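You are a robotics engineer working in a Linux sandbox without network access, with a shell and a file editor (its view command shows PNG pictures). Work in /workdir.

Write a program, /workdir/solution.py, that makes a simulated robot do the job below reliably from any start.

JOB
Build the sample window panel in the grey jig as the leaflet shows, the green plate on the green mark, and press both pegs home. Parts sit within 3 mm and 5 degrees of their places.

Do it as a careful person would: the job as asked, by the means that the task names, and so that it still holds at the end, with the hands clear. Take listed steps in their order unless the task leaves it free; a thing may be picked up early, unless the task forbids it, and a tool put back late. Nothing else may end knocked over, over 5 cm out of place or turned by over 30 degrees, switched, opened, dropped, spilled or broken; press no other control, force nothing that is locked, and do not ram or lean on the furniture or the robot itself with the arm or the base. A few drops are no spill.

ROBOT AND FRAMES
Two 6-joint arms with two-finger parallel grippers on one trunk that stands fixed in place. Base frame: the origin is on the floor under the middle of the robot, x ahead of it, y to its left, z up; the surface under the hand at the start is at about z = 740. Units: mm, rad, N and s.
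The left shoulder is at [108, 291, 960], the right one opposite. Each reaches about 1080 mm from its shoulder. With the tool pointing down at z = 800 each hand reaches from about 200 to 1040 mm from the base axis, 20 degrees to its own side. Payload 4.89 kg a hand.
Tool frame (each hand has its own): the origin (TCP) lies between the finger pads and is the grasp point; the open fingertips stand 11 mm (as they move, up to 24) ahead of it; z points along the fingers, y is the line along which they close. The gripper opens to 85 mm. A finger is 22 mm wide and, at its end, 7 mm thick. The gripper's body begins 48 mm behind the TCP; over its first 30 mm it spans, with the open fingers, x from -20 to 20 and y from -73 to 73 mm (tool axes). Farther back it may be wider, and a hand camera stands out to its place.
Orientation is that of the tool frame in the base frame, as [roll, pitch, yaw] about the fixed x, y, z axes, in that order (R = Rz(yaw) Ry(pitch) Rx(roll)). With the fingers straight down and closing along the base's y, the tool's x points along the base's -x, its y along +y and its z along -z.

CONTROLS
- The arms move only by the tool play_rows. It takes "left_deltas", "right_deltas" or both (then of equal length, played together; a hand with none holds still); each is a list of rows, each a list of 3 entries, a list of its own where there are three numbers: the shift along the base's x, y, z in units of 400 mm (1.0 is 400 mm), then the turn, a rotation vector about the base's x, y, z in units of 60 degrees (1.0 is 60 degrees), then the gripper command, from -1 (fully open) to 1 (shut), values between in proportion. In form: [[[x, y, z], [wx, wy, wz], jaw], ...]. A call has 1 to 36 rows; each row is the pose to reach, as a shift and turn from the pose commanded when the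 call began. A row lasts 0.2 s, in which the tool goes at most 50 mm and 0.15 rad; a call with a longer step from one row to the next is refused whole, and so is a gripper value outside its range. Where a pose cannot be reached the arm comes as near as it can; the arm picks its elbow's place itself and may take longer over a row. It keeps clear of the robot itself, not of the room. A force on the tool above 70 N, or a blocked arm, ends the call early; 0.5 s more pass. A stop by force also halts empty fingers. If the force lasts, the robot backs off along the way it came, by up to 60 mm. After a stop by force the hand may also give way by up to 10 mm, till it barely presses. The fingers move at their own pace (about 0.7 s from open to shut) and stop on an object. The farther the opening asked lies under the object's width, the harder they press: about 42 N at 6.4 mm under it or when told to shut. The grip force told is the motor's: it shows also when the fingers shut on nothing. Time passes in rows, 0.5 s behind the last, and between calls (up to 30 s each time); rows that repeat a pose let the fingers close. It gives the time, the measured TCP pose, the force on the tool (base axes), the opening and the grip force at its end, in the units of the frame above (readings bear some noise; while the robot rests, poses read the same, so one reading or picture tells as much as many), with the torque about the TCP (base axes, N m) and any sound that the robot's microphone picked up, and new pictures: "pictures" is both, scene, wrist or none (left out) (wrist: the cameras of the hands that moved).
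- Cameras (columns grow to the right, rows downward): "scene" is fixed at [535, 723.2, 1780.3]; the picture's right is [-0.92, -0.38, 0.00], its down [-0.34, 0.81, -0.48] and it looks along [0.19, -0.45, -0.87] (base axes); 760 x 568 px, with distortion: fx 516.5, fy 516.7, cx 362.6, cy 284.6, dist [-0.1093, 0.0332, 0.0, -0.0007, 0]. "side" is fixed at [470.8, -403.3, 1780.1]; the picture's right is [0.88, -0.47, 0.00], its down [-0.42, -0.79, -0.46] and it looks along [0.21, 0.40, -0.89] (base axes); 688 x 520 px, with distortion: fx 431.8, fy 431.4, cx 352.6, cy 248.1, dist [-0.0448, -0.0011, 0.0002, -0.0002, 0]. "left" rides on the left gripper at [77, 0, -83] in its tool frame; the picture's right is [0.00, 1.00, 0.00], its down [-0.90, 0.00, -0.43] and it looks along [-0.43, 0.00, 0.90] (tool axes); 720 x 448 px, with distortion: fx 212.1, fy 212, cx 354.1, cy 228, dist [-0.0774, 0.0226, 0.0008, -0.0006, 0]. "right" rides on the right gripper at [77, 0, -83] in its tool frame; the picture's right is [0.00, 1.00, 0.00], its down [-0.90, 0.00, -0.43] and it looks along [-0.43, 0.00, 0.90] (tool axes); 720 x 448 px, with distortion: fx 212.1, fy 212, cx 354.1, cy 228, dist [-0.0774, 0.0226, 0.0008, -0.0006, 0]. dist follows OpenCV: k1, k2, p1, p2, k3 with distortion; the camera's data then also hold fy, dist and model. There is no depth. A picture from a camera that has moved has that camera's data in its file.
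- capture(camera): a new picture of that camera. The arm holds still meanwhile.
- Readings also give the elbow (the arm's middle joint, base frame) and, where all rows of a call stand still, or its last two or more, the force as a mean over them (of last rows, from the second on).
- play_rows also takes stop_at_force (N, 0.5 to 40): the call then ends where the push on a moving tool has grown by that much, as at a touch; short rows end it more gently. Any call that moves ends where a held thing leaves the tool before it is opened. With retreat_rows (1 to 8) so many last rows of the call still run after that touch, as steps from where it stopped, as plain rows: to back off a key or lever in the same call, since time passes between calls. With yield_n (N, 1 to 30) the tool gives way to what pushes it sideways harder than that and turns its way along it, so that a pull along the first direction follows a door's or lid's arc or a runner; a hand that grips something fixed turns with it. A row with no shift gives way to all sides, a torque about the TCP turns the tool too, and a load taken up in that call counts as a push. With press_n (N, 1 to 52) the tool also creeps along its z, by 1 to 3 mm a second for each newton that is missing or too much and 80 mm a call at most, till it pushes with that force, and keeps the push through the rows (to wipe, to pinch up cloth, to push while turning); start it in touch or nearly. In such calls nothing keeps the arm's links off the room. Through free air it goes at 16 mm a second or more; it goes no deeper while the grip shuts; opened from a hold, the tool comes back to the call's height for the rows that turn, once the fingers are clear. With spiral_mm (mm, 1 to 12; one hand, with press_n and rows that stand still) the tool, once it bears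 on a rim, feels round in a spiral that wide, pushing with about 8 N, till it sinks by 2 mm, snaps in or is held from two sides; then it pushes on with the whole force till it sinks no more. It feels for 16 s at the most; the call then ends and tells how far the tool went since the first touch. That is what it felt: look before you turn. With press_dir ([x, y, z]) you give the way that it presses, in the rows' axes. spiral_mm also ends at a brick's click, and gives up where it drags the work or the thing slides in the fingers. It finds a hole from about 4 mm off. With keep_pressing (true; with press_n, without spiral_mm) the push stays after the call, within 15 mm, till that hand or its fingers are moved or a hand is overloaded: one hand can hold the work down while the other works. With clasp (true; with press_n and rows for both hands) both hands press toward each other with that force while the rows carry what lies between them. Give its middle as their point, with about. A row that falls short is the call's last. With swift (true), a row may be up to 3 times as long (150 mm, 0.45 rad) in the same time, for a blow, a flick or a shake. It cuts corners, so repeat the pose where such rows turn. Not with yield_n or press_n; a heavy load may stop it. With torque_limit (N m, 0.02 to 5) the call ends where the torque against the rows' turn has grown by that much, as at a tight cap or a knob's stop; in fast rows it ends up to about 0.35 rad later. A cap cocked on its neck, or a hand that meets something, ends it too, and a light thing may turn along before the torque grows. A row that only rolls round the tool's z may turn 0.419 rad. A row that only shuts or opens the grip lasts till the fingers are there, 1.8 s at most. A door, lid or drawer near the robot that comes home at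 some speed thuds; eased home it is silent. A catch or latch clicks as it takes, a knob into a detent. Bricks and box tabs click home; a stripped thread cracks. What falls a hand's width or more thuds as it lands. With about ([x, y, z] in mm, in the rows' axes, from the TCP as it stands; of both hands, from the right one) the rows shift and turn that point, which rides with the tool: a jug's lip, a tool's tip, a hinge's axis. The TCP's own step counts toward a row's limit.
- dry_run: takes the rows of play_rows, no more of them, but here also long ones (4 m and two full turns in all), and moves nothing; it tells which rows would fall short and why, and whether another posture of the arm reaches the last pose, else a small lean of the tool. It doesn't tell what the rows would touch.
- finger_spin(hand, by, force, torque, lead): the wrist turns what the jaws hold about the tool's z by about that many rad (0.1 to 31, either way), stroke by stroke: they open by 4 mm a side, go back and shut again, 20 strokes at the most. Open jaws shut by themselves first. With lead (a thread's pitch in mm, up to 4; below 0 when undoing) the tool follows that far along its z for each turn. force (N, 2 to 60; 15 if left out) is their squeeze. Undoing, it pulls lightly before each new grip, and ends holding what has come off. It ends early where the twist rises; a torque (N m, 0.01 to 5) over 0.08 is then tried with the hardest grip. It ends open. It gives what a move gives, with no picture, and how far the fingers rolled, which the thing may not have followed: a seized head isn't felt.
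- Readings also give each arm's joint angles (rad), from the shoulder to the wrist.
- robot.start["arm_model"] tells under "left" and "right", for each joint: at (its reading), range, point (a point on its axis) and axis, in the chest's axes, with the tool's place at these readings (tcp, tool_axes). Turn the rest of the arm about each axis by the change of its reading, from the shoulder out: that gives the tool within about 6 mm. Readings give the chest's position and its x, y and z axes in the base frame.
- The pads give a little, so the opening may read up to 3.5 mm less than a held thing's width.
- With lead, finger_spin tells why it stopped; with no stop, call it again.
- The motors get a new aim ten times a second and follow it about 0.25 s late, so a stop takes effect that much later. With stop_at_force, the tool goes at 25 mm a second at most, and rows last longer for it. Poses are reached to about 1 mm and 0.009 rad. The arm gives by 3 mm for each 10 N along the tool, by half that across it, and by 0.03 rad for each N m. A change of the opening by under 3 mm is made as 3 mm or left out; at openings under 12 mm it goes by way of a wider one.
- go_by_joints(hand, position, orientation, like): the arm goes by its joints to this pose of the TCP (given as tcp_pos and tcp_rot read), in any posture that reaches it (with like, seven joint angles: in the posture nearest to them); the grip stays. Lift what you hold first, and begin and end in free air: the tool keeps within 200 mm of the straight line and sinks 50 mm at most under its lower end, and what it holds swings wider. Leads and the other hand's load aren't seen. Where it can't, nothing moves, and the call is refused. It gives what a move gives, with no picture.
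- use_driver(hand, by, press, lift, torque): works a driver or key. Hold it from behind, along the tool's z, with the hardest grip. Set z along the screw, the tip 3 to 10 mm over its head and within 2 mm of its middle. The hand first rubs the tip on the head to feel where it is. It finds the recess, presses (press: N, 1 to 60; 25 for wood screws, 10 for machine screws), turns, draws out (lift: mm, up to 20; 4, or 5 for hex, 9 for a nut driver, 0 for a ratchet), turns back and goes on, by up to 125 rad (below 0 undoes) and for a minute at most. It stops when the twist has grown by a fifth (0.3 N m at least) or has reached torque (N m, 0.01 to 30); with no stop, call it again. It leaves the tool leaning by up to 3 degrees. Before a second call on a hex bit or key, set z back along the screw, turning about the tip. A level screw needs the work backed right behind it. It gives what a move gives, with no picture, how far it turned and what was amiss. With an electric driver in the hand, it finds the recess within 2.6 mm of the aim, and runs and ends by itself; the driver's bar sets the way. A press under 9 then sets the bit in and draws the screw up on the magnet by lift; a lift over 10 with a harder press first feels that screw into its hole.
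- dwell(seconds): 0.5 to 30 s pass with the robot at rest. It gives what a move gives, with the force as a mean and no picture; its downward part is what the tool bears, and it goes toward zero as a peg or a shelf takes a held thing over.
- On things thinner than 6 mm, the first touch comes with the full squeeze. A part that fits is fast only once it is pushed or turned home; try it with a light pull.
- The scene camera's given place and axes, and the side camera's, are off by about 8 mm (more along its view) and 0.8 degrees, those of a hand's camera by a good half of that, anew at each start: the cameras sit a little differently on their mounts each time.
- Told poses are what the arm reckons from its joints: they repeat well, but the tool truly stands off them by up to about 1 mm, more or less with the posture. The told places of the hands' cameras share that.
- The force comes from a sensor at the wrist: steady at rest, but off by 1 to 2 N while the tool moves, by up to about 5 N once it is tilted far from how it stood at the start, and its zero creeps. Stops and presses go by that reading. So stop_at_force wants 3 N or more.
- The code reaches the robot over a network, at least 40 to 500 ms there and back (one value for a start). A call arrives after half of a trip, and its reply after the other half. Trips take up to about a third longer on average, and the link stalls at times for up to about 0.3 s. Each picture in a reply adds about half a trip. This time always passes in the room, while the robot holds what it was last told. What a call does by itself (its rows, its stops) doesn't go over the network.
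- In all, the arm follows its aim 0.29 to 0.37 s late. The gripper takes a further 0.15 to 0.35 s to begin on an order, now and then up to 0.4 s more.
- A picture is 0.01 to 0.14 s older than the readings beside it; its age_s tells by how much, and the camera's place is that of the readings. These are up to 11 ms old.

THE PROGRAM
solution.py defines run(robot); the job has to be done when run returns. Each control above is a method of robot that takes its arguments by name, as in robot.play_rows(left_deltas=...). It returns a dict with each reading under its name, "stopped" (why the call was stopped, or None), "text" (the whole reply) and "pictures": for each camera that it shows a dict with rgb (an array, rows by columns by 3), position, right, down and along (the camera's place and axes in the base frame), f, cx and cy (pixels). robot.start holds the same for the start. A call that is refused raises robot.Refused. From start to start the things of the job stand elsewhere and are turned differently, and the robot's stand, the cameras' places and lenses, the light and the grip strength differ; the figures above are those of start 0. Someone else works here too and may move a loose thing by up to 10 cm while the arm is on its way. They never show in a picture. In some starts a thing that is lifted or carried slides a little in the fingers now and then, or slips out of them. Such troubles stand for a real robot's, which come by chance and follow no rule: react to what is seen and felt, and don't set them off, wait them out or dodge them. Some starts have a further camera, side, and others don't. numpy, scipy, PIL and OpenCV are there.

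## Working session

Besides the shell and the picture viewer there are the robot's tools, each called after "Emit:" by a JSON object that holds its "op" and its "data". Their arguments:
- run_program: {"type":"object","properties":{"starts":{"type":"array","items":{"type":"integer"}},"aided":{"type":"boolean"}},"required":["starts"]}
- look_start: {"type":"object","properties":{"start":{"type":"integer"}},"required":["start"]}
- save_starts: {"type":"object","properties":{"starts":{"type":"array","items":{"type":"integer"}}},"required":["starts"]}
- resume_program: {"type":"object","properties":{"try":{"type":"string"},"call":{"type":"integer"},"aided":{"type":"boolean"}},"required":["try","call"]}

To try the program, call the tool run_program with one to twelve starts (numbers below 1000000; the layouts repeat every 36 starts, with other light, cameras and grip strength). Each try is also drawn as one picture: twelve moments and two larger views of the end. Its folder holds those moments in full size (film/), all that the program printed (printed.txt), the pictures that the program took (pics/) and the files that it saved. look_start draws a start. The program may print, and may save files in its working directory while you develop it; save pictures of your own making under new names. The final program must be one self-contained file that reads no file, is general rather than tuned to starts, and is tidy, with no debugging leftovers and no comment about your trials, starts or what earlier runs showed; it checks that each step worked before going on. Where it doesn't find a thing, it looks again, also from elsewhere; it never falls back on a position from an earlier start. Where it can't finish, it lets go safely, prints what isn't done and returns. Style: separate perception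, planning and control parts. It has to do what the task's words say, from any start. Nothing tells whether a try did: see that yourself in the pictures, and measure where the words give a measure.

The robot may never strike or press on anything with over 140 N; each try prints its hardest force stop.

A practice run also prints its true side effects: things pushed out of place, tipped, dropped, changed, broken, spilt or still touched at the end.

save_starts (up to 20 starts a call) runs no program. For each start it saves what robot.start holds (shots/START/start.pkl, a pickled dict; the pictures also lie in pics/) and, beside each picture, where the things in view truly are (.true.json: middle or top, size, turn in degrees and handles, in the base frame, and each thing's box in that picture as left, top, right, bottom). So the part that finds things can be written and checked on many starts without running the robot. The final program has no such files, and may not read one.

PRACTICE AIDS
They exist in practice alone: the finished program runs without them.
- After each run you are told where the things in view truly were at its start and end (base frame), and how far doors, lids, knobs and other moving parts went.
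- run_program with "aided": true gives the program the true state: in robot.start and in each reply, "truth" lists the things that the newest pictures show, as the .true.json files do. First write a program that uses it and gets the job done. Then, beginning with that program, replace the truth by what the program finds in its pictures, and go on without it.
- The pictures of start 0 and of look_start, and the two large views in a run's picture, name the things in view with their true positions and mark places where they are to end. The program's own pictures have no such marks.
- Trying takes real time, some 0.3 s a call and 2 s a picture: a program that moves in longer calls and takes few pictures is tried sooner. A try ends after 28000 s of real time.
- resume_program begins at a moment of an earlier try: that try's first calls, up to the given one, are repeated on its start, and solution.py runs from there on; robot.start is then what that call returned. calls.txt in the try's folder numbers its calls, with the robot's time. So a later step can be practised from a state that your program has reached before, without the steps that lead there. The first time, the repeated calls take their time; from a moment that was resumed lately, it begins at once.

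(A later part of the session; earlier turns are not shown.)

Emit:
{"op": "run_program", "data": {"starts": [0,4,5,8,21,26,28,33]}}

```text
start 0: the program crashed; ended at 758 s after 371 calls; force stops 0; side effects: none; picture: runs/018_start0/film.png
truly, at the start (base frame, mm): sole plate middle [740.0, 550.0, 771.0], turned -177.0 degrees; head plate middle [732.0, 628.0, 771.0], turned 180.0 degrees; wall stud middle [728.0, 411.0, 771.0], turned -4.0 degrees; window trimmer middle [939.0, 326.0, 771.0], turned -97.0 degrees; insulation block middle [601.0, -357.0, 770.0], turned -48.0 degrees; wall stud middle [743.0, 478.0, 771.0], turned 1.0 degrees; window trimmer middle [931.0, 137.0, 771.0], turned -70.0 degrees; insulation block middle [877.0, -382.0, 770.0], turned 111.0 degrees; sheathing board middle [775.0, -170.0, 776.0], turned 0.0 degrees; oak peg middle [812.0, 697.0, 749.0], turned 45.0 degrees; oak peg middle [864.0, 680.0, 749.0], turned -168.0 degrees
truly, at the end (base frame, mm): sole plate middle [496.0, 159.0, 771.0], turned 90.0 degrees; head plate middle [732.0, 628.0, 771.0], turned 180.0 degrees; wall stud middle [728.0, 411.0, 771.0], turned -4.0 degrees; window trimmer middle [939.0, 326.0, 771.0], turned -97.0 degrees; insulation block middle [601.0, -357.0, 770.0], turned -48.0 degrees; wall stud middle [743.0, 478.0, 771.0], turned 1.0 degrees; window trimmer middle [931.0, 137.0, 771.0], turned -70.0 degrees; insulation block middle [877.0, -382.0, 770.0], turned 111.0 degrees; sheathing board middle [775.0, -170.0, 776.0], turned 0.0 degrees; oak peg middle [812.0, 697.0, 749.0], turned 45.0 degrees; oak peg middle [864.0, 680.0, 749.0], turned -168.0 degrees
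Trying again: the sole plate met no wall
Trying again: the sole plate does not go in as it is held
Trying again: the sole plate met no wall
Trying again: the sole plate does not go in as it is held
Trying again: the sole plate met no wall
Trying again: the sole plate does not go in as it is held
Trying again: the sole plate met no wall
Trying again: the sole plate does not go in as it is held
Trying again: the sole plate met no wall
Trying again: the sole plate does not go in as it is held
Trying again: the sole plate met no wall
Trying again: the sole plate does not go in as it is held
Trying again: the sole plate met no wall
Trying again: the sole plate does not go in as it is held
Trying again: the sole plate met no wall
Trying again: the sole plate does not go in as it is held
Trying again: the sole plate met no wall
Trying again: the sole plate does not go in as it is held
Trying again: the sole plate met no wall
Trying again: the sole plate does not go in as it is held
Trying again: the sole plate met no wall
Trying again: the sole plate does not go in as it is held
Trying again: the sole plate met no wall
Trying again: the sole plate does not go in as it is held
Traceback (most recent call last):
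  File "solution.py", line 1784, in run
    job.build()
    ~~~~~~~~~^^
  File "solution.py", line 1775, in build
    self.do_step(kinds)
    ~~~~~~~~~~~~^^^^^^^
  File "solution.py", line 1751, in do_step
    move = self.best_move(parts)
  File "solution.py", line 1614, in best_move
    moves = [plan_move(self.scene, self.arms, part, seats_of(self.scene, part.kind)) for part in parts]
                                                    ~~~~~~~~^^^^^^^^^^^^^^^^^^^^^^^
  File "solution.py", line 1168, in seats_of
    seats = [spanning(*[notch(plate, STUD_AT, 0, side) for plate in plates][::side]) for side in (1, -1)]
             ~~~~~~~~^^^^^^^^^^^^^^^^^^^^^^^^^^^^^^^^^^^^^^^^^^^^^^^^^^^^^^^^^^^^^^^
TypeError: seats_of.<locals>.spanning() missing 2 required positional arguments: 'a' and 'b'

start 4: the program crashed; ended at 769 s after 349 calls; force stops 0; side effects: none; picture: runs/018_start4/film.png
truly, at the start (base frame, mm): sole plate middle [665.0, 439.0, 771.0], turned -179.0 degrees; head plate middle [850.0, 603.0, 771.0], turned -2.0 degrees; wall stud middle [692.0, 300.0, 771.0], turned -2.0 degrees; window trimmer middle [881.0, 166.0, 771.0], turned -97.0 degrees; insulation block middle [522.0, -463.0, 770.0], turned 120.0 degrees; wall stud middle [651.0, 372.0, 771.0], turned -3.0 degrees; window trimmer middle [876.0, -52.0, 771.0], turned 77.0 degrees; insulation block middle [737.0, -489.0, 770.0], turned -177.0 degrees; sheathing board middle [725.0, -270.0, 776.0], turned 0.0 degrees; oak peg middle [548.0, 508.0, 749.0], turned -24.0 degrees; oak peg middle [928.0, 340.0, 749.0], turned 131.0 degrees
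truly, at the end (base frame, mm): sole plate middle [445.0, 60.0, 771.0], turned 90.0 degrees; head plate middle [850.0, 603.0, 771.0], turned -2.0 degrees; wall stud middle [692.0, 300.0, 771.0], turned -2.0 degrees; window trimmer middle [881.0, 166.0, 771.0], turned -97.0 degrees; insulation block middle [522.0, -463.0, 770.0], turned 120.0 degrees; wall stud middle [651.0, 372.0, 771.0], turned -3.0 degrees; window trimmer middle [876.0, -52.0, 771.0], turned 77.0 degrees; insulation block middle [737.0, -489.0, 770.0], turned -177.0 degrees; sheathing board middle [725.0, -270.0, 776.0], turned 0.0 degrees; oak peg middle [548.0, 508.0, 749.0], turned -24.0 degrees; oak peg middle [928.0, 340.0, 749.0], turned 131.0 degrees
Trying again: the sole plate met no wall
Trying again: the sole plate is not seen in the fingers
Trying again: the sole plate met no wall
Trying again: the sole plate is not seen in the fingers
Trying again: the sole plate met no wall
Trying again: the sole plate does not go in as it is held
Trying again: the sole plate met no wall
Trying again: the sole plate is not seen in the fingers
Trying again: the sole plate met no wall
Trying again: the sole plate is not seen in the fingers
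Trying again: the sole plate met no wall
Trying again: the sole plate does not go in as it is held
Trying again: the sole plate met no wall
Trying again: the sole plate is not seen in the fingers
Trying again: the sole plate met no wall
Trying again: the sole plate is not seen in the fingers
Trying again: the sole plate met no wall
Trying again: the sole plate does not go in as it is held
Trying again: the sole plate met no wall
Trying again: the sole plate is not seen in the fingers
Trying again: the sole plate met no wall
Trying again: the sole plate is not seen in the fingers
Trying again: the sole plate does not go in as it is held
Traceback (most recent call last):
  File "solution.py", line 1784, in run
    job.build()
    ~~~~~~~~~^^
  File "solution.py", line 1775, in build
    self.do_step(kinds)
    ~~~~~~~~~~~~^^^^^^^
  File "solution.py", line 1751, in do_step
    move = self.best_move(parts)
  File "solution.py", line 1614, in best_move
    moves = [plan_move(self.scene, self.arms, part, seats_of(self.scene, part.kind)) for part in parts]
                                                    ~~~~~~~~^^^^^^^^^^^^^^^^^^^^^^^
  File "solution.py", line 1168, in seats_of
    seats = [spanning(*[notch(plate, STUD_AT, 0, side) for plate in plates][::side]) for side in (1, -1)]
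             ~~~~~~~~^^^^^^^^^^^^^^^^^^^^^^^^^^^^^^^^^^^^^^^^^^^^^^^^^^^^^^^^^^^^^^^
TypeError: seats_of.<locals>.spanning() missing 2 required positional arguments: 'a' and 'b'

start 5: the program crashed; ended at 710 s after 377 calls; force stops 0; side effects: none; picture: runs/018_start5/film.png
truly, at the start (base frame, mm): sole plate middle [991.0, 533.0, 771.0], turned -135.0 degrees; head plate middle [509.0, 639.0, 771.0], turned -176.0 degrees; wall stud middle [690.0, 350.0, 771.0], turned 0.0 degrees; window trimmer middle [890.0, 174.0, 771.0], turned 96.0 degrees; insulation block middle [510.0, -395.0, 770.0], turned 52.0 degrees; wall stud middle [602.0, 427.0, 771.0], turned 5.0 degrees; window trimmer middle [876.0, -26.0, 771.0], turned -105.0 degrees; insulation block middle [804.0, -415.0, 770.0], turned 38.0 degrees; sheathing board middle [725.0, -220.0, 776.0], turned 0.0 degrees; oak peg middle [758.0, 655.0, 749.0], turned 118.0 degrees; oak peg middle [746.0, 506.0, 749.0], turned 46.0 degrees
truly, at the end (base frame, mm): sole plate middle [991.0, 533.0, 771.0], turned -135.0 degrees; head plate middle [680.0, -51.0, 789.0], turned 0.0 degrees; wall stud middle [690.0, 350.0, 771.0], turned 0.0 degrees; window trimmer middle [890.0, 174.0, 771.0], turned 96.0 degrees; insulation block middle [510.0, -395.0, 770.0], turned 52.0 degrees; wall stud middle [602.0, 427.0, 771.0], turned 5.0 degrees; window trimmer middle [876.0, -26.0, 771.0], turned -105.0 degrees; insulation block middle [804.0, -415.0, 770.0], turned 38.0 degrees; sheathing board middle [725.0, -220.0, 776.0], turned 0.0 degrees; oak peg middle [758.0, 655.0, 749.0], turned 118.0 degrees; oak peg middle [746.0, 506.0, 749.0], turned 46.0 degrees; leaflet middle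 [1038.0, 112.0, 923.0], turned -91.0 degrees
Trying again: the head plate met no wall
Trying again: the head plate does not go in as it is held
Trying again: the head plate met no wall
Trying again: the head plate does not go in as it is held
Trying again: the head plate met no wall
Trying again: the head plate does not go in as it is held
Trying again: the head plate met no wall
Trying again: the head plate does not go in as it is held
Trying again: the head plate met no wall
Trying again: the head plate does not go in as it is held
Trying again: the head plate met no wall
Trying again: the head plate does not go in as it is held
Trying again: the head plate met no wall
Trying again: the head plate does not go in as it is held
Trying again: the head plate met no wall
Trying again: the head plate does not go in as it is held
Trying again: the head plate met no wall
Trying again: the head plate does not go in as it is held
Trying again: the head plate met no wall
Trying again: the head plate does not go in as it is held
Trying again: the head plate met no wall
Trying again: the head plate does not go in as it is held
Traceback (most recent call last):
  File "solution.py", line 1784, in run
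    job.build()
    ~~~~~~~~~^^
  File "solution.py", line 1775, in build
    self.do_step(kinds)
    ~~~~~~~~~~~~^^^^^^^
  File "solution.py", line 1751, in do_step
    move = self.best_move(parts)
  File "solution.py", line 1614, in best_move
    moves = [plan_move(self.scene, self.arms, part, seats_of(self.scene, part.kind)) for part in parts]
                                                    ~~~~~~~~^^^^^^^^^^^^^^^^^^^^^^^
  File "solution.py", line 1168, in seats_of
    seats = [spanning(*[notch(plate, STUD_AT, 0, side) for plate in plates][::side]) for side in (1, -1)]
             ~~~~~~~~^^^^^^^^^^^^^^^^^^^^^^^^^^^^^^^^^^^^^^^^^^^^^^^^^^^^^^^^^^^^^^^
TypeError: seats_of.<locals>.spanning() missing 1 required positional argument: 'b'

start 8: the program crashed; ended at 636 s after 360 calls; force stops 0; side effects: none; picture: runs/018_start8/film.png
truly, at the start (base frame, mm): sole plate middle [625.0, 450.0, 771.0], turned 179.0 degrees; head plate middle [582.0, 587.0, 771.0], turned -46.0 degrees; wall stud middle [627.0, 317.0, 771.0], turned 2.0 degrees; window trimmer middle [823.0, 173.0, 771.0], turned 94.0 degrees; insulation block middle [487.0, -448.0, 770.0], turned -108.0 degrees; wall stud middle [587.0, 386.0, 771.0], turned 1.0 degrees; window trimmer middle [846.0, -53.0, 771.0], turned -96.0 degrees; insulation block middle [691.0, -468.0, 770.0], turned 136.0 degrees; sheathing board middle [675.0, -270.0, 776.0], turned 0.0 degrees; oak peg middle [740.0, 541.0, 749.0], turned 78.0 degrees; oak peg middle [855.0, 348.0, 749.0], turned 117.0 degrees
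truly, at the end (base frame, mm): sole plate middle [394.0, 61.0, 771.0], turned 90.0 degrees; head plate middle [582.0, 587.0, 771.0], turned -46.0 degrees; wall stud middle [627.0, 317.0, 771.0], turned 2.0 degrees; window trimmer middle [823.0, 173.0, 771.0], turned 94.0 degrees; insulation block middle [487.0, -448.0, 770.0], turned -108.0 degrees; wall stud middle [587.0, 386.0, 771.0], turned 1.0 degrees; window trimmer middle [846.0, -53.0, 771.0], turned -96.0 degrees; insulation block middle [691.0, -468.0, 770.0], turned 136.0 degrees; sheathing board middle [675.0, -270.0, 776.0], turned 0.0 degrees; oak peg middle [740.0, 541.0, 749.0], turned 78.0 degrees; oak peg middle [855.0, 348.0, 749.0], turned 117.0 degrees
Trying again: the sole plate met no wall
Trying again: the sole plate does not go in as it is held
Trying again: the sole plate met no wall
Trying again: the sole plate does not go in as it is held
Trying again: the sole plate met no wall
Trying again: the sole plate does not go in as it is held
Trying again: the sole plate met no wall
Trying again: the sole plate does not go in as it is held
Trying again: the sole plate met no wall
Trying again: the sole plate does not go in as it is held
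Trying again: the sole plate met no wall
Trying again: the sole plate does not go in as it is held
Trying again: the sole plate met no wall
Trying again: the sole plate does not go in as it is held
Trying again: the sole plate met no wall
Trying again: the sole plate does not go in as it is held
Trying again: the sole plate met no wall
Trying again: the sole plate does not go in as it is held
Trying again: the sole plate met no wall
Trying again: the sole plate does not go in as it is held
Trying again: the sole plate met no wall
Trying again: the sole plate does not go in as it is held
Trying again: the sole plate met no wall
Trying again: the sole plate does not go in as it is held
Traceback (most recent call last):
  File "solution.py", line 1784, in run
    job.build()
    ~~~~~~~~~^^
  File "solution.py", line 1775, in build
    self.do_step(kinds)
    ~~~~~~~~~~~~^^^^^^^
  File "solution.py", line 1751, in do_step
    move = self.best_move(parts)
  File "solution.py", line 1614, in best_move
    moves = [plan_move(self.scene, self.arms, part, seats_of(self.scene, part.kind)) for part in parts]
                                                    ~~~~~~~~^^^^^^^^^^^^^^^^^^^^^^^
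  File "solution.py", line 1168, in seats_of
    seats = [spanning(*[notch(plate, STUD_AT, 0, side) for plate in plates][::side]) for side in (1, -1)]
             ~~~~~~~~^^^^^^^^^^^^^^^^^^^^^^^^^^^^^^^^^^^^^^^^^^^^^^^^^^^^^^^^^^^^^^^
TypeError: seats_of.<locals>.spanning() missing 2 required positional arguments: 'a' and 'b'

start 21: the program crashed; ended at 596 s after 332 calls; force stops 0; side effects: none; picture: runs/018_start21/film.png
truly, at the start (base frame, mm): sole plate middle [724.0, 408.0, 771.0], turned -179.0 degrees; head plate middle [672.0, 494.0, 771.0], turned 170.0 degrees; wall stud middle [756.0, 258.0, 771.0], turned -5.0 degrees; window trimmer middle [957.0, 295.0, 771.0], turned -84.0 degrees; insulation block middle [685.0, -533.0, 770.0], turned -55.0 degrees; wall stud middle [765.0, 336.0, 771.0], turned 1.0 degrees; window trimmer middle [942.0, -15.0, 771.0], turned -92.0 degrees; insulation block middle [845.0, -472.0, 770.0], turned -84.0 degrees; sheathing board middle [775.0, -320.0, 776.0], turned 0.0 degrees; oak peg middle [962.0, 156.0, 749.0], turned 129.0 degrees; oak peg middle [938.0, 555.0, 749.0], turned 98.0 degrees
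truly, at the end (base frame, mm): sole plate middle [546.0, 40.0, 771.0], turned 97.0 degrees; head plate middle [497.0, -110.0, 771.0], turned -60.0 degrees; wall stud middle [756.0, 258.0, 771.0], turned -5.0 degrees; window trimmer middle [957.0, 295.0, 771.0], turned -84.0 degrees; insulation block middle [685.0, -533.0, 770.0], turned -55.0 degrees; wall stud middle [765.0, 336.0, 771.0], turned 1.0 degrees; window trimmer middle [942.0, -15.0, 771.0], turned -92.0 degrees; insulation block middle [845.0, -472.0, 770.0], turned -84.0 degrees; sheathing board middle [775.0, -320.0, 776.0], turned 0.0 degrees; oak peg middle [962.0, 156.0, 749.0], turned 129.0 degrees; oak peg middle [938.0, 555.0, 749.0], turned 98.0 degrees
Trying again: the sole plate met no wall
Trying again: the sole plate is not seen in the fingers
Trying again: the sole plate is not seen in the fingers
Trying again: the sole plate has slipped out of the fingers
Trying again: the head plate is not seen in the fingers
Trying again: the head plate met no wall
Trying again: the head plate does not go in as it is held
Trying again: the head plate met no wall
Trying again: the head plate does not go in as it is held
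Trying again: the head plate met no wall
Trying again: the head plate does not go in as it is held
Trying again: the head plate met no wall
Trying again: the head plate does not go in as it is held
Trying again: the head plate met no wall
Trying again: the head plate does not go in as it is held
Trying again: the head plate met no wall
Trying again: the head plate does not go in as it is held
Trying again: the head plate met no wall
Trying again: the head plate does not go in as it is held
Trying again: the head plate met no wall
Trying again: the head plate does not go in as it is held
Traceback (most recent call last):
  File "solution.py", line 1784, in run
    job.build()
    ~~~~~~~~~^^
  File "solution.py", line 1775, in build
    self.do_step(kinds)
    ~~~~~~~~~~~~^^^^^^^
  File "solution.py", line 1751, in do_step
    move = self.best_move(parts)
  File "solution.py", line 1614, in best_move
    moves = [plan_move(self.scene, self.arms, part, seats_of(self.scene, part.kind)) for part in parts]
                                                    ~~~~~~~~^^^^^^^^^^^^^^^^^^^^^^^
  File "solution.py", line 1168, in seats_of
    seats = [spanning(*[notch(plate, STUD_AT, 0, side) for plate in plates][::side]) for side in (1, -1)]
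             ~~~~~~~~^^^^^^^^^^^^^^^^^^^^^^^^^^^^^^^^^^^^^^^^^^^^^^^^^^^^^^^^^^^^^^^
TypeError: seats_of.<locals>.spanning() missing 2 required positional arguments: 'a' and 'b'

start 26: the program crashed; ended at 693 s after 368 calls; force stops 0; side effects: none; picture: runs/018_start26/film.png
truly, at the start (base frame, mm): sole plate middle [521.0, 548.0, 771.0], turned 175.0 degrees; head plate middle [563.0, 656.0, 771.0], turned -176.0 degrees; wall stud middle [609.0, 414.0, 771.0], turned -1.0 degrees; window trimmer middle [900.0, 472.0, 771.0], turned -177.0 degrees; insulation block middle [488.0, -389.0, 770.0], turned -134.0 degrees; wall stud middle [659.0, 481.0, 771.0], turned 0.0 degrees; window trimmer middle [840.0, 56.0, 771.0], turned -92.0 degrees; insulation block middle [667.0, -356.0, 770.0], turned -150.0 degrees; sheathing board middle [675.0, -170.0, 776.0], turned 0.0 degrees; oak peg middle [705.0, 547.0, 749.0], turned 101.0 degrees; oak peg middle [875.0, 652.0, 749.0], turned -41.0 degrees
truly, at the end (base frame, mm): sole plate middle [394.0, 159.0, 771.0], turned 90.0 degrees; head plate middle [563.0, 656.0, 771.0], turned -176.0 degrees; wall stud middle [609.0, 414.0, 771.0], turned -1.0 degrees; window trimmer middle [900.0, 472.0, 771.0], turned -177.0 degrees; insulation block middle [488.0, -389.0, 770.0], turned -134.0 degrees; wall stud middle [659.0, 481.0, 771.0], turned 0.0 degrees; window trimmer middle [840.0, 56.0, 771.0], turned -92.0 degrees; insulation block middle [667.0, -356.0, 770.0], turned -150.0 degrees; sheathing board middle [675.0, -170.0, 776.0], turned 0.0 degrees; oak peg middle [705.0, 547.0, 749.0], turned 101.0 degrees; oak peg middle [875.0, 652.0, 749.0], turned -41.0 degrees
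Trying again: the sole plate met no wall
Trying again: the sole plate does not go in as it is held
Trying again: the sole plate met no wall
Trying again: the sole plate does not go in as it is held
Trying again: the sole plate met no wall
Trying again: the sole plate does not go in as it is held
Trying again: the sole plate met no wall
Trying again: the sole plate does not go in as it is held
Trying again: the sole plate met no wall
Trying again: the sole plate does not go in as it is held
Trying again: the sole plate met no wall
Trying again: the sole plate does not go in as it is held
Trying again: the sole plate met no wall
Trying again: the sole plate does not go in as it is held
Trying again: the sole plate met no wall
Trying again: the sole plate does not go in as it is held
Trying again: the sole plate met no wall
Trying again: the sole plate does not go in as it is held
Trying again: the sole plate met no wall
Trying again: the sole plate does not go in as it is held
Trying again: the sole plate met no wall
Trying again: the sole plate does not go in as it is held
Trying again: the sole plate met no wall
Trying again: the sole plate does not go in as it is held
Traceback (most recent call last):
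  File "solution.py", line 1784, in run
    job.build()
    ~~~~~~~~~^^
  File "solution.py", line 1775, in build
    self.do_step(kinds)
    ~~~~~~~~~~~~^^^^^^^
  File "solution.py", line 1751, in do_step
    move = self.best_move(parts)
  File "solution.py", line 1614, in best_move
    moves = [plan_move(self.scene, self.arms, part, seats_of(self.scene, part.kind)) for part in parts]
                                                    ~~~~~~~~^^^^^^^^^^^^^^^^^^^^^^^
  File "solution.py", line 1168, in seats_of
    seats = [spanning(*[notch(plate, STUD_AT, 0, side) for plate in plates][::side]) for side in (1, -1)]
             ~~~~~~~~^^^^^^^^^^^^^^^^^^^^^^^^^^^^^^^^^^^^^^^^^^^^^^^^^^^^^^^^^^^^^^^
TypeError: seats_of.<locals>.spanning() missing 2 required positional arguments: 'a' and 'b'

start 28: the program crashed; ended at 648 s after 359 calls; force stops 0; side effects: none; picture: runs/018_start28/film.png
truly, at the start (base frame, mm): sole plate middle [712.0, 460.0, 771.0], turned 177.0 degrees; head plate middle [995.0, 589.0, 771.0], turned 179.0 degrees; wall stud middle [755.0, 303.0, 771.0], turned 0.0 degrees; window trimmer middle [939.0, 175.0, 771.0], turned -87.0 degrees; insulation block middle [673.0, -471.0, 770.0], turned -102.0 degrees; wall stud middle [687.0, 366.0, 771.0], turned 0.0 degrees; window trimmer middle [930.0, -34.0, 771.0], turned -84.0 degrees; insulation block middle [848.0, -486.0, 770.0], turned -116.0 degrees; sheathing board middle [775.0, -270.0, 776.0], turned 0.0 degrees; oak peg middle [1090.0, 370.0, 749.0], turned 57.0 degrees; oak peg middle [747.0, 577.0, 749.0], turned -108.0 degrees
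truly, at the end (base frame, mm): sole plate middle [495.0, 60.0, 771.0], turned 90.0 degrees; head plate middle [995.0, 589.0, 771.0], turned 179.0 degrees; wall stud middle [755.0, 303.0, 771.0], turned 0.0 degrees; window trimmer middle [939.0, 175.0, 771.0], turned -87.0 degrees; insulation block middle [673.0, -471.0, 770.0], turned -102.0 degrees; wall stud middle [687.0, 366.0, 771.0], turned 0.0 degrees; window trimmer middle [930.0, -34.0, 771.0], turned -84.0 degrees; insulation block middle [848.0, -486.0, 770.0], turned -116.0 degrees; sheathing board middle [775.0, -270.0, 776.0], turned 0.0 degrees; oak peg middle [1090.0, 370.0, 749.0], turned 57.0 degrees; oak peg middle [749.0, 576.0, 749.0], turned -58.0 degrees
Trying again: the sole plate met no wall
Trying again: the sole plate does not go in as it is held
Trying again: the sole plate met no wall
Trying again: the sole plate does not go in as it is held
Trying again: the sole plate met no wall
Trying again: the sole plate does not go in as it is held
Trying again: the sole plate met no wall
Trying again: the sole plate does not go in as it is held
Trying again: the sole plate met no wall
Trying again: the sole plate does not go in as it is held
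Trying again: the sole plate met no wall
Trying again: the sole plate does not go in as it is held
Trying again: the sole plate met no wall
Trying again: the sole plate does not go in as it is held
Trying again: the sole plate met no wall
Trying again: the sole plate does not go in as it is held
Trying again: the sole plate met no wall
Trying again: the sole plate does not go in as it is held
Trying again: the sole plate met no wall
Trying again: the sole plate does not go in as it is held
Trying again: the sole plate met no wall
Trying again: the sole plate does not go in as it is held
Trying again: the sole plate met no wall
Trying again: the sole plate does not go in as it is held
Traceback (most recent call last):
  File "solution.py", line 1784, in run
    job.build()
    ~~~~~~~~~^^
  File "solution.py", line 1775, in build
    self.do_step(kinds)
    ~~~~~~~~~~~~^^^^^^^
  File "solution.py", line 1751, in do_step
    move = self.best_move(parts)
  File "solution.py", line 1614, in best_move
    moves = [plan_move(self.scene, self.arms, part, seats_of(self.scene, part.kind)) for part in parts]
                                                    ~~~~~~~~^^^^^^^^^^^^^^^^^^^^^^^
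  File "solution.py", line 1168, in seats_of
    seats = [spanning(*[notch(plate, STUD_AT, 0, side) for plate in plates][::side]) for side in (1, -1)]
             ~~~~~~~~^^^^^^^^^^^^^^^^^^^^^^^^^^^^^^^^^^^^^^^^^^^^^^^^^^^^^^^^^^^^^^^
TypeError: seats_of.<locals>.spanning() missing 2 required positional arguments: 'a' and 'b'

start 33: the program ran to its end; ended at 300 s after 121 calls; force stops 0; side effects: none; picture: runs/018_start33/film.png
truly, at the start (base frame, mm): sole plate middle [764.0, 343.0, 771.0], turned 179.0 degrees; head plate middle [806.0, 411.0, 771.0], turned 180.0 degrees; wall stud middle [794.0, 206.0, 771.0], turned -1.0 degrees; window trimmer middle [974.0, 64.0, 771.0], turned -101.0 degrees; insulation block middle [640.0, -583.0, 770.0], turned 29.0 degrees; wall stud middle [768.0, 280.0, 771.0], turned -2.0 degrees; window trimmer middle [962.0, -170.0, 771.0], turned -85.0 degrees; insulation block middle [804.0, -555.0, 770.0], turned -100.0 degrees; sheathing board middle [825.0, -370.0, 776.0], turned 0.0 degrees; oak peg middle [849.0, 497.0, 749.0], turned 85.0 degrees; oak peg middle [959.0, 284.0, 749.0], turned 105.0 degrees
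truly, at the end (base frame, mm): sole plate middle [780.0, 121.0, 789.0], turned 180.0 degrees; head plate middle [538.0, -37.0, 771.0], turned 92.0 degrees; wall stud middle [794.0, 206.0, 771.0], turned -1.0 degrees; window trimmer middle [974.0, 64.0, 771.0], turned -101.0 degrees; insulation block middle [640.0, -583.0, 770.0], turned 29.0 degrees; wall stud middle [768.0, 280.0, 771.0], turned -2.0 degrees; window trimmer middle [962.0, -170.0, 771.0], turned -85.0 degrees; insulation block middle [804.0, -555.0, 770.0], turned -100.0 degrees; sheathing board middle [825.0, -370.0, 776.0], turned 0.0 degrees; oak peg middle [849.0, 497.0, 749.0], turned 85.0 degrees; oak peg middle [959.0, 284.0, 749.0], turned 105.0 degrees
Trying again: the head plate met no wall
Trying again: the head plate does not go in as it is held
Trying again: the head plate met no wall
Trying again: the head plate does not go in as it is held
Not done: the head plate has slipped out of the fingers
```

```bash
cd /workdir; sed -n 1,40p runs/018_start0/log.txt | cut -c1-170; grep -m12 -A14 "move sole" runs/018_start33/log.txt | sed -n 1,40p | cut -c1-170
```

```text
[34] right error [2.58, 1.34, 1.2, 0.0, -0.0, 0.02] mounts [-3.3, 1.46, 11.78, -0.21, 0.2, 0.21] [-1.02, 1.54, -0.13, -0.23, -0.03, 0.15]
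[34] jig [731.53, 160.04, 758.34, -0.0, -0.0, -0.0] [('boar', [777.0, -170.0], 0), ('stud', [744.0, 479.0], 1), ('stud', [729.0, 412.0], -4), ('sole', [741.0, 550.0], -17
[37]     refit sole plate True [0.92, 0.66] [ 0.  -0.3  0. ] [ 0.   0.  -1.5]
[37] move sole plate L c0.0 (s0 p0 r0 d28) [740.74, 550.6, 771.84, 0.0, 0.0, -177.16]
[39]     refit sole plate True [0.89, 0.65] [-0.  -0.1  0. ] [0.  0.  0.5]
[41]    gripped 38.1 42.0 [-1.1 -0.8  2.7]
[45]       grain [0.92]
[45]       hold change [ 0.2 -0.   0.5  0.  11.1  0. ]
[49]       slide 1.2 off(part axes) [ 2.2 -5.7 27.2] mrad [244.3  42.6   0.5] F [ 0.  -0.6  0.2]
[50]       slide 2.4 off(part axes) [ 3.  -5.4 27.4] mrad [244.3  42.6   0.5] F [-0.1 -0.7  0.2]
[51]       slide 3.6 off(part axes) [ 5.1 -5.3 27.2] mrad [244.3  42.6   0.5] F [ 0.2 -0.5  0.2]
[52]       slide 4.8 off(part axes) [ 6.4 -5.8 27.3] mrad [244.3  42.6   0.5] F [ 0.1 -0.5  0. ]
[53]       slide 6.0 off(part axes) [ 7.3 -5.3 27.3] mrad [244.3  42.6   0.5] F [-0.2 -0.5 -0.1]
[54]       slide 7.2 off(part axes) [ 8.7 -5.7 27.6] mrad [244.3  42.6   0.5] F [-0.1 -0.7  0. ]
[56]       grain [0.83, 0.78, 0.78, 0.52, 0.78, 0.48, 0.26, 0.78]
[56]       hold change [-0.1 -0.   0.4 -0.  -4.6 -0. ]
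[56] TROUBLE the sole plate does not go in as it is held
[60]    set down off(part axes) [ 0.1  0.3 -0.8] mrad [ 1.6 -3.5 -1.8] [-0.1  0.8  0.8]
[64]     refit sole plate True [0.97, 0.72] [ 1.  -0.4  0. ] [ 0.  -0.  -2.9]
[64] move sole plate L c0.0 (s0 p0 r0 d28) [496.96, 161.07, 771.84, 0.0, 0.0, 89.83]
[66]     refit sole plate True [1.0, 0.65] [ 0.4 -0.   0. ] [0.  0.  0.1]
[68]    gripped 38.1 41.9 [0.6 0.1 0.1]
[72]       grain [0.74, 0.71, 0.71, 0.71, 0.66, 0.7, 0.66, 0.45]
[72]       hold change [ 0.2 -0.  -0.6 -0.   9.   0. ]
[76]       slide 1.2 off(part axes) [ 2.5 -5.2 27.6] mrad [244.3  43.6  -1.4] F [-0.2  0.1 -0.7]
[77]       slide 2.4 off(part axes) [ 3.5 -5.  26.7] mrad [244.3  43.6  -1.4] F [-0.6  0.3 -0.7]
[78]       slide 3.6 off(part axes) [ 4.8 -5.5 26.8] mrad [244.3  43.6  -1.4] F [-0.3  0.6 -0.6]
[79]       slide 4.8 off(part axes) [ 5.6 -5.1 27. ] mrad [244.3  43.6  -1.4] F [-0.3  0.3 -0.5]
[80]       slide 6.0 off(part axes) [ 6.8 -5.5 27.2] mrad [244.3  43.6  -1.4] F [-0.2  0.4 -0.4]
[81]       slide 7.2 off(part axes) [ 8.3 -5.2 27.4] mrad [244.3  43.6  -1.4] F [-0.   0.3 -0.7]
[83]       grain [0.8, 0.76, 0.76, 0.71, 0.21, 0.41, 0.61, 0.4]
[83]       hold change [-0.   0.   0.4  0.  -2.8 -0. ]
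[83] TROUBLE the sole plate does not go in as it is held
[87]    set down off(part axes) [-0.2 -0.3  0.4] mrad [ 1.6 -4.2  5.2] [-0.1  0.1 -0.3]
[91]     refit sole plate True [0.99, 0.73] [-0.9 -1.3  0. ] [ 0.  -0.   4.6]
[91] move sole plate L c0.0 (s0 p0 r0 d28) [497.84, 159.12, 771.84, 0.0, 0.0, 90.26]
[93]     refit sole plate True [0.98, 0.66] [ 0.2 -0.   0. ] [ 0.   0.  -0.3]
[95]    gripped 37.7 41.8 [ 0.6 -0.5  0.4]
[99]       grain [0.71, 0.7, 0.7, 0.64, 0.67, 0.54, 0.3, 0.41]
[99]       hold change [ 0.2  0.  -0.6 -0.   9.5  0. ]
[37] move sole plate L c0.0 (s0 p0 r0 d28) [764.87, 343.09, 771.25, 0.0, 0.0, 178.96]
[39]     refit sole plate True [0.94, 0.65] [-0.1 -0.3  0. ] [ 0.   0.  -0.5]
[41]    gripped 38.1 34.9 [-0.2 -0.3  0.1]
[45]       grain [0.83, 0.83, 0.83, 0.74, 0.75, 0.22, 0.45, 0.83]
[45]       hold change [-0.1 -0.  -0.8 -0.  -3.   0. ]
[49]       slide 1.2 off(part axes) [ 2.2 -5.7 27.3] mrad [240.4  45.5   1.4] F [-0.9  0.3 -0.4]
[50]       slide 2.4 off(part axes) [ 2.4 -5.7 27.7] mrad [242.4  48.5   1. ] F [-4.2  0.2  0.8]
[52]       slide 1.2 off(part axes) [-1.1 -4.3 22.2] mrad [244.6  -3.6   4.4] F [ 5.3 -0.   1.3]
[53]       slide 1.2 off(part axes) [-0.4 -7.2 22.2] mrad [246.6   1.2   1.8] F [ 0.8  0.3 -0.6]
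[54]       slide 2.4 off(part axes) [ 0.3 -8.6 21.9] mrad [246.6   1.2   1.8] F [ 1.   0.5 -0.8]
[55]       slide 3.6 off(part axes) [ 0.3 -9.5 22.3] mrad [246.6   1.2   1.8] F [ 0.   0.4 -0.5]
[56]       slide 4.8 off(part axes) [  0.1 -10.3  22.2] mrad [248.6   1.    0.8] F [ 1.2  1.6 -0.5]
[57]       slide 6.0 off(part axes) [ -0.1 -10.6  22.4] mrad [252.6   1.    0.8] F [1.6 3.7 1.1]
[58]       righted -1.0 -3.0 2.4 off(part axes) [ 0.3 -1.5 19.3] mrad [11.6  2.  -0. ] F [1.  5.4 1. ]
[60]       lowered 10.0 False off(part axes) [ 0.5 -1.4 10.5] mrad [ 3.6  1.  -0. ] F [-0.3  4.3  0.1]
```

```bash
cd /workdir; ls; ls src tmp runs | head -150; wc -l src/*.py; cat build.sh
```

```text
build.sh
pics
runs
shots
solution.py
src
start0
tmp
runs:
003_start1
004_start0
005_start0
006_start9
007_start1
007_start11
007_start17
007_start18
007_start19
007_start2
007_start28
007_start3
007_start33
007_start4
007_start6
007_start7
008_start3
009_start1
009_start17
009_start3
009_start4
010_start1
010_start12
010_start17
010_start26
010_start27
010_start4
011_start26
012_start4
013_start4
014_start4
015_start4
016_start26
017_start26
018_start0
018_start21
018_start26
018_start28
018_start33
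018_start4
018_start5
018_start8

src:
a_geometry.py
b_models.py
c_vision.py
d_search.py
e_scene.py
f_kinematics.py
g_planning.py
m_control.py
n_skills.py
z_job.py

tmp:
_res.py
a.png
b.png
ba.py
base.py
base2.py
cal005.pkl
cam.py
dev.py
devlog.py
kin.py
m_survey.py
mkresume.py
mont.py
orth.py
ov.py
p1.py
p2.py
p3.py
p4.py
src_bak_0930
t1.py
t10.py
t11.py
t12.py
t13.py
t14.py
t15.py
t2.py
t3.py
t4.py
t5.py
t6.py
t7.py
t8.py
t9.py
tab.py
x1.py
x2.py
x3.py
x4.py
  121 src/a_geometry.py
  195 src/b_models.py
  256 src/c_vision.py
  160 src/d_search.py
  143 src/e_scene.py
   71 src/f_kinematics.py
  284 src/g_planning.py
  126 src/m_control.py
  316 src/n_skills.py
  114 src/z_job.py
 1786 total
#!/bin/bash
# build.sh [extra dev files appended after the job]
cd /workdir; cat src/[a-z]_*.py "$@" > solution.py; python3 -c "import ast;ast.parse(open('/workdir/solution.py').read())"
```

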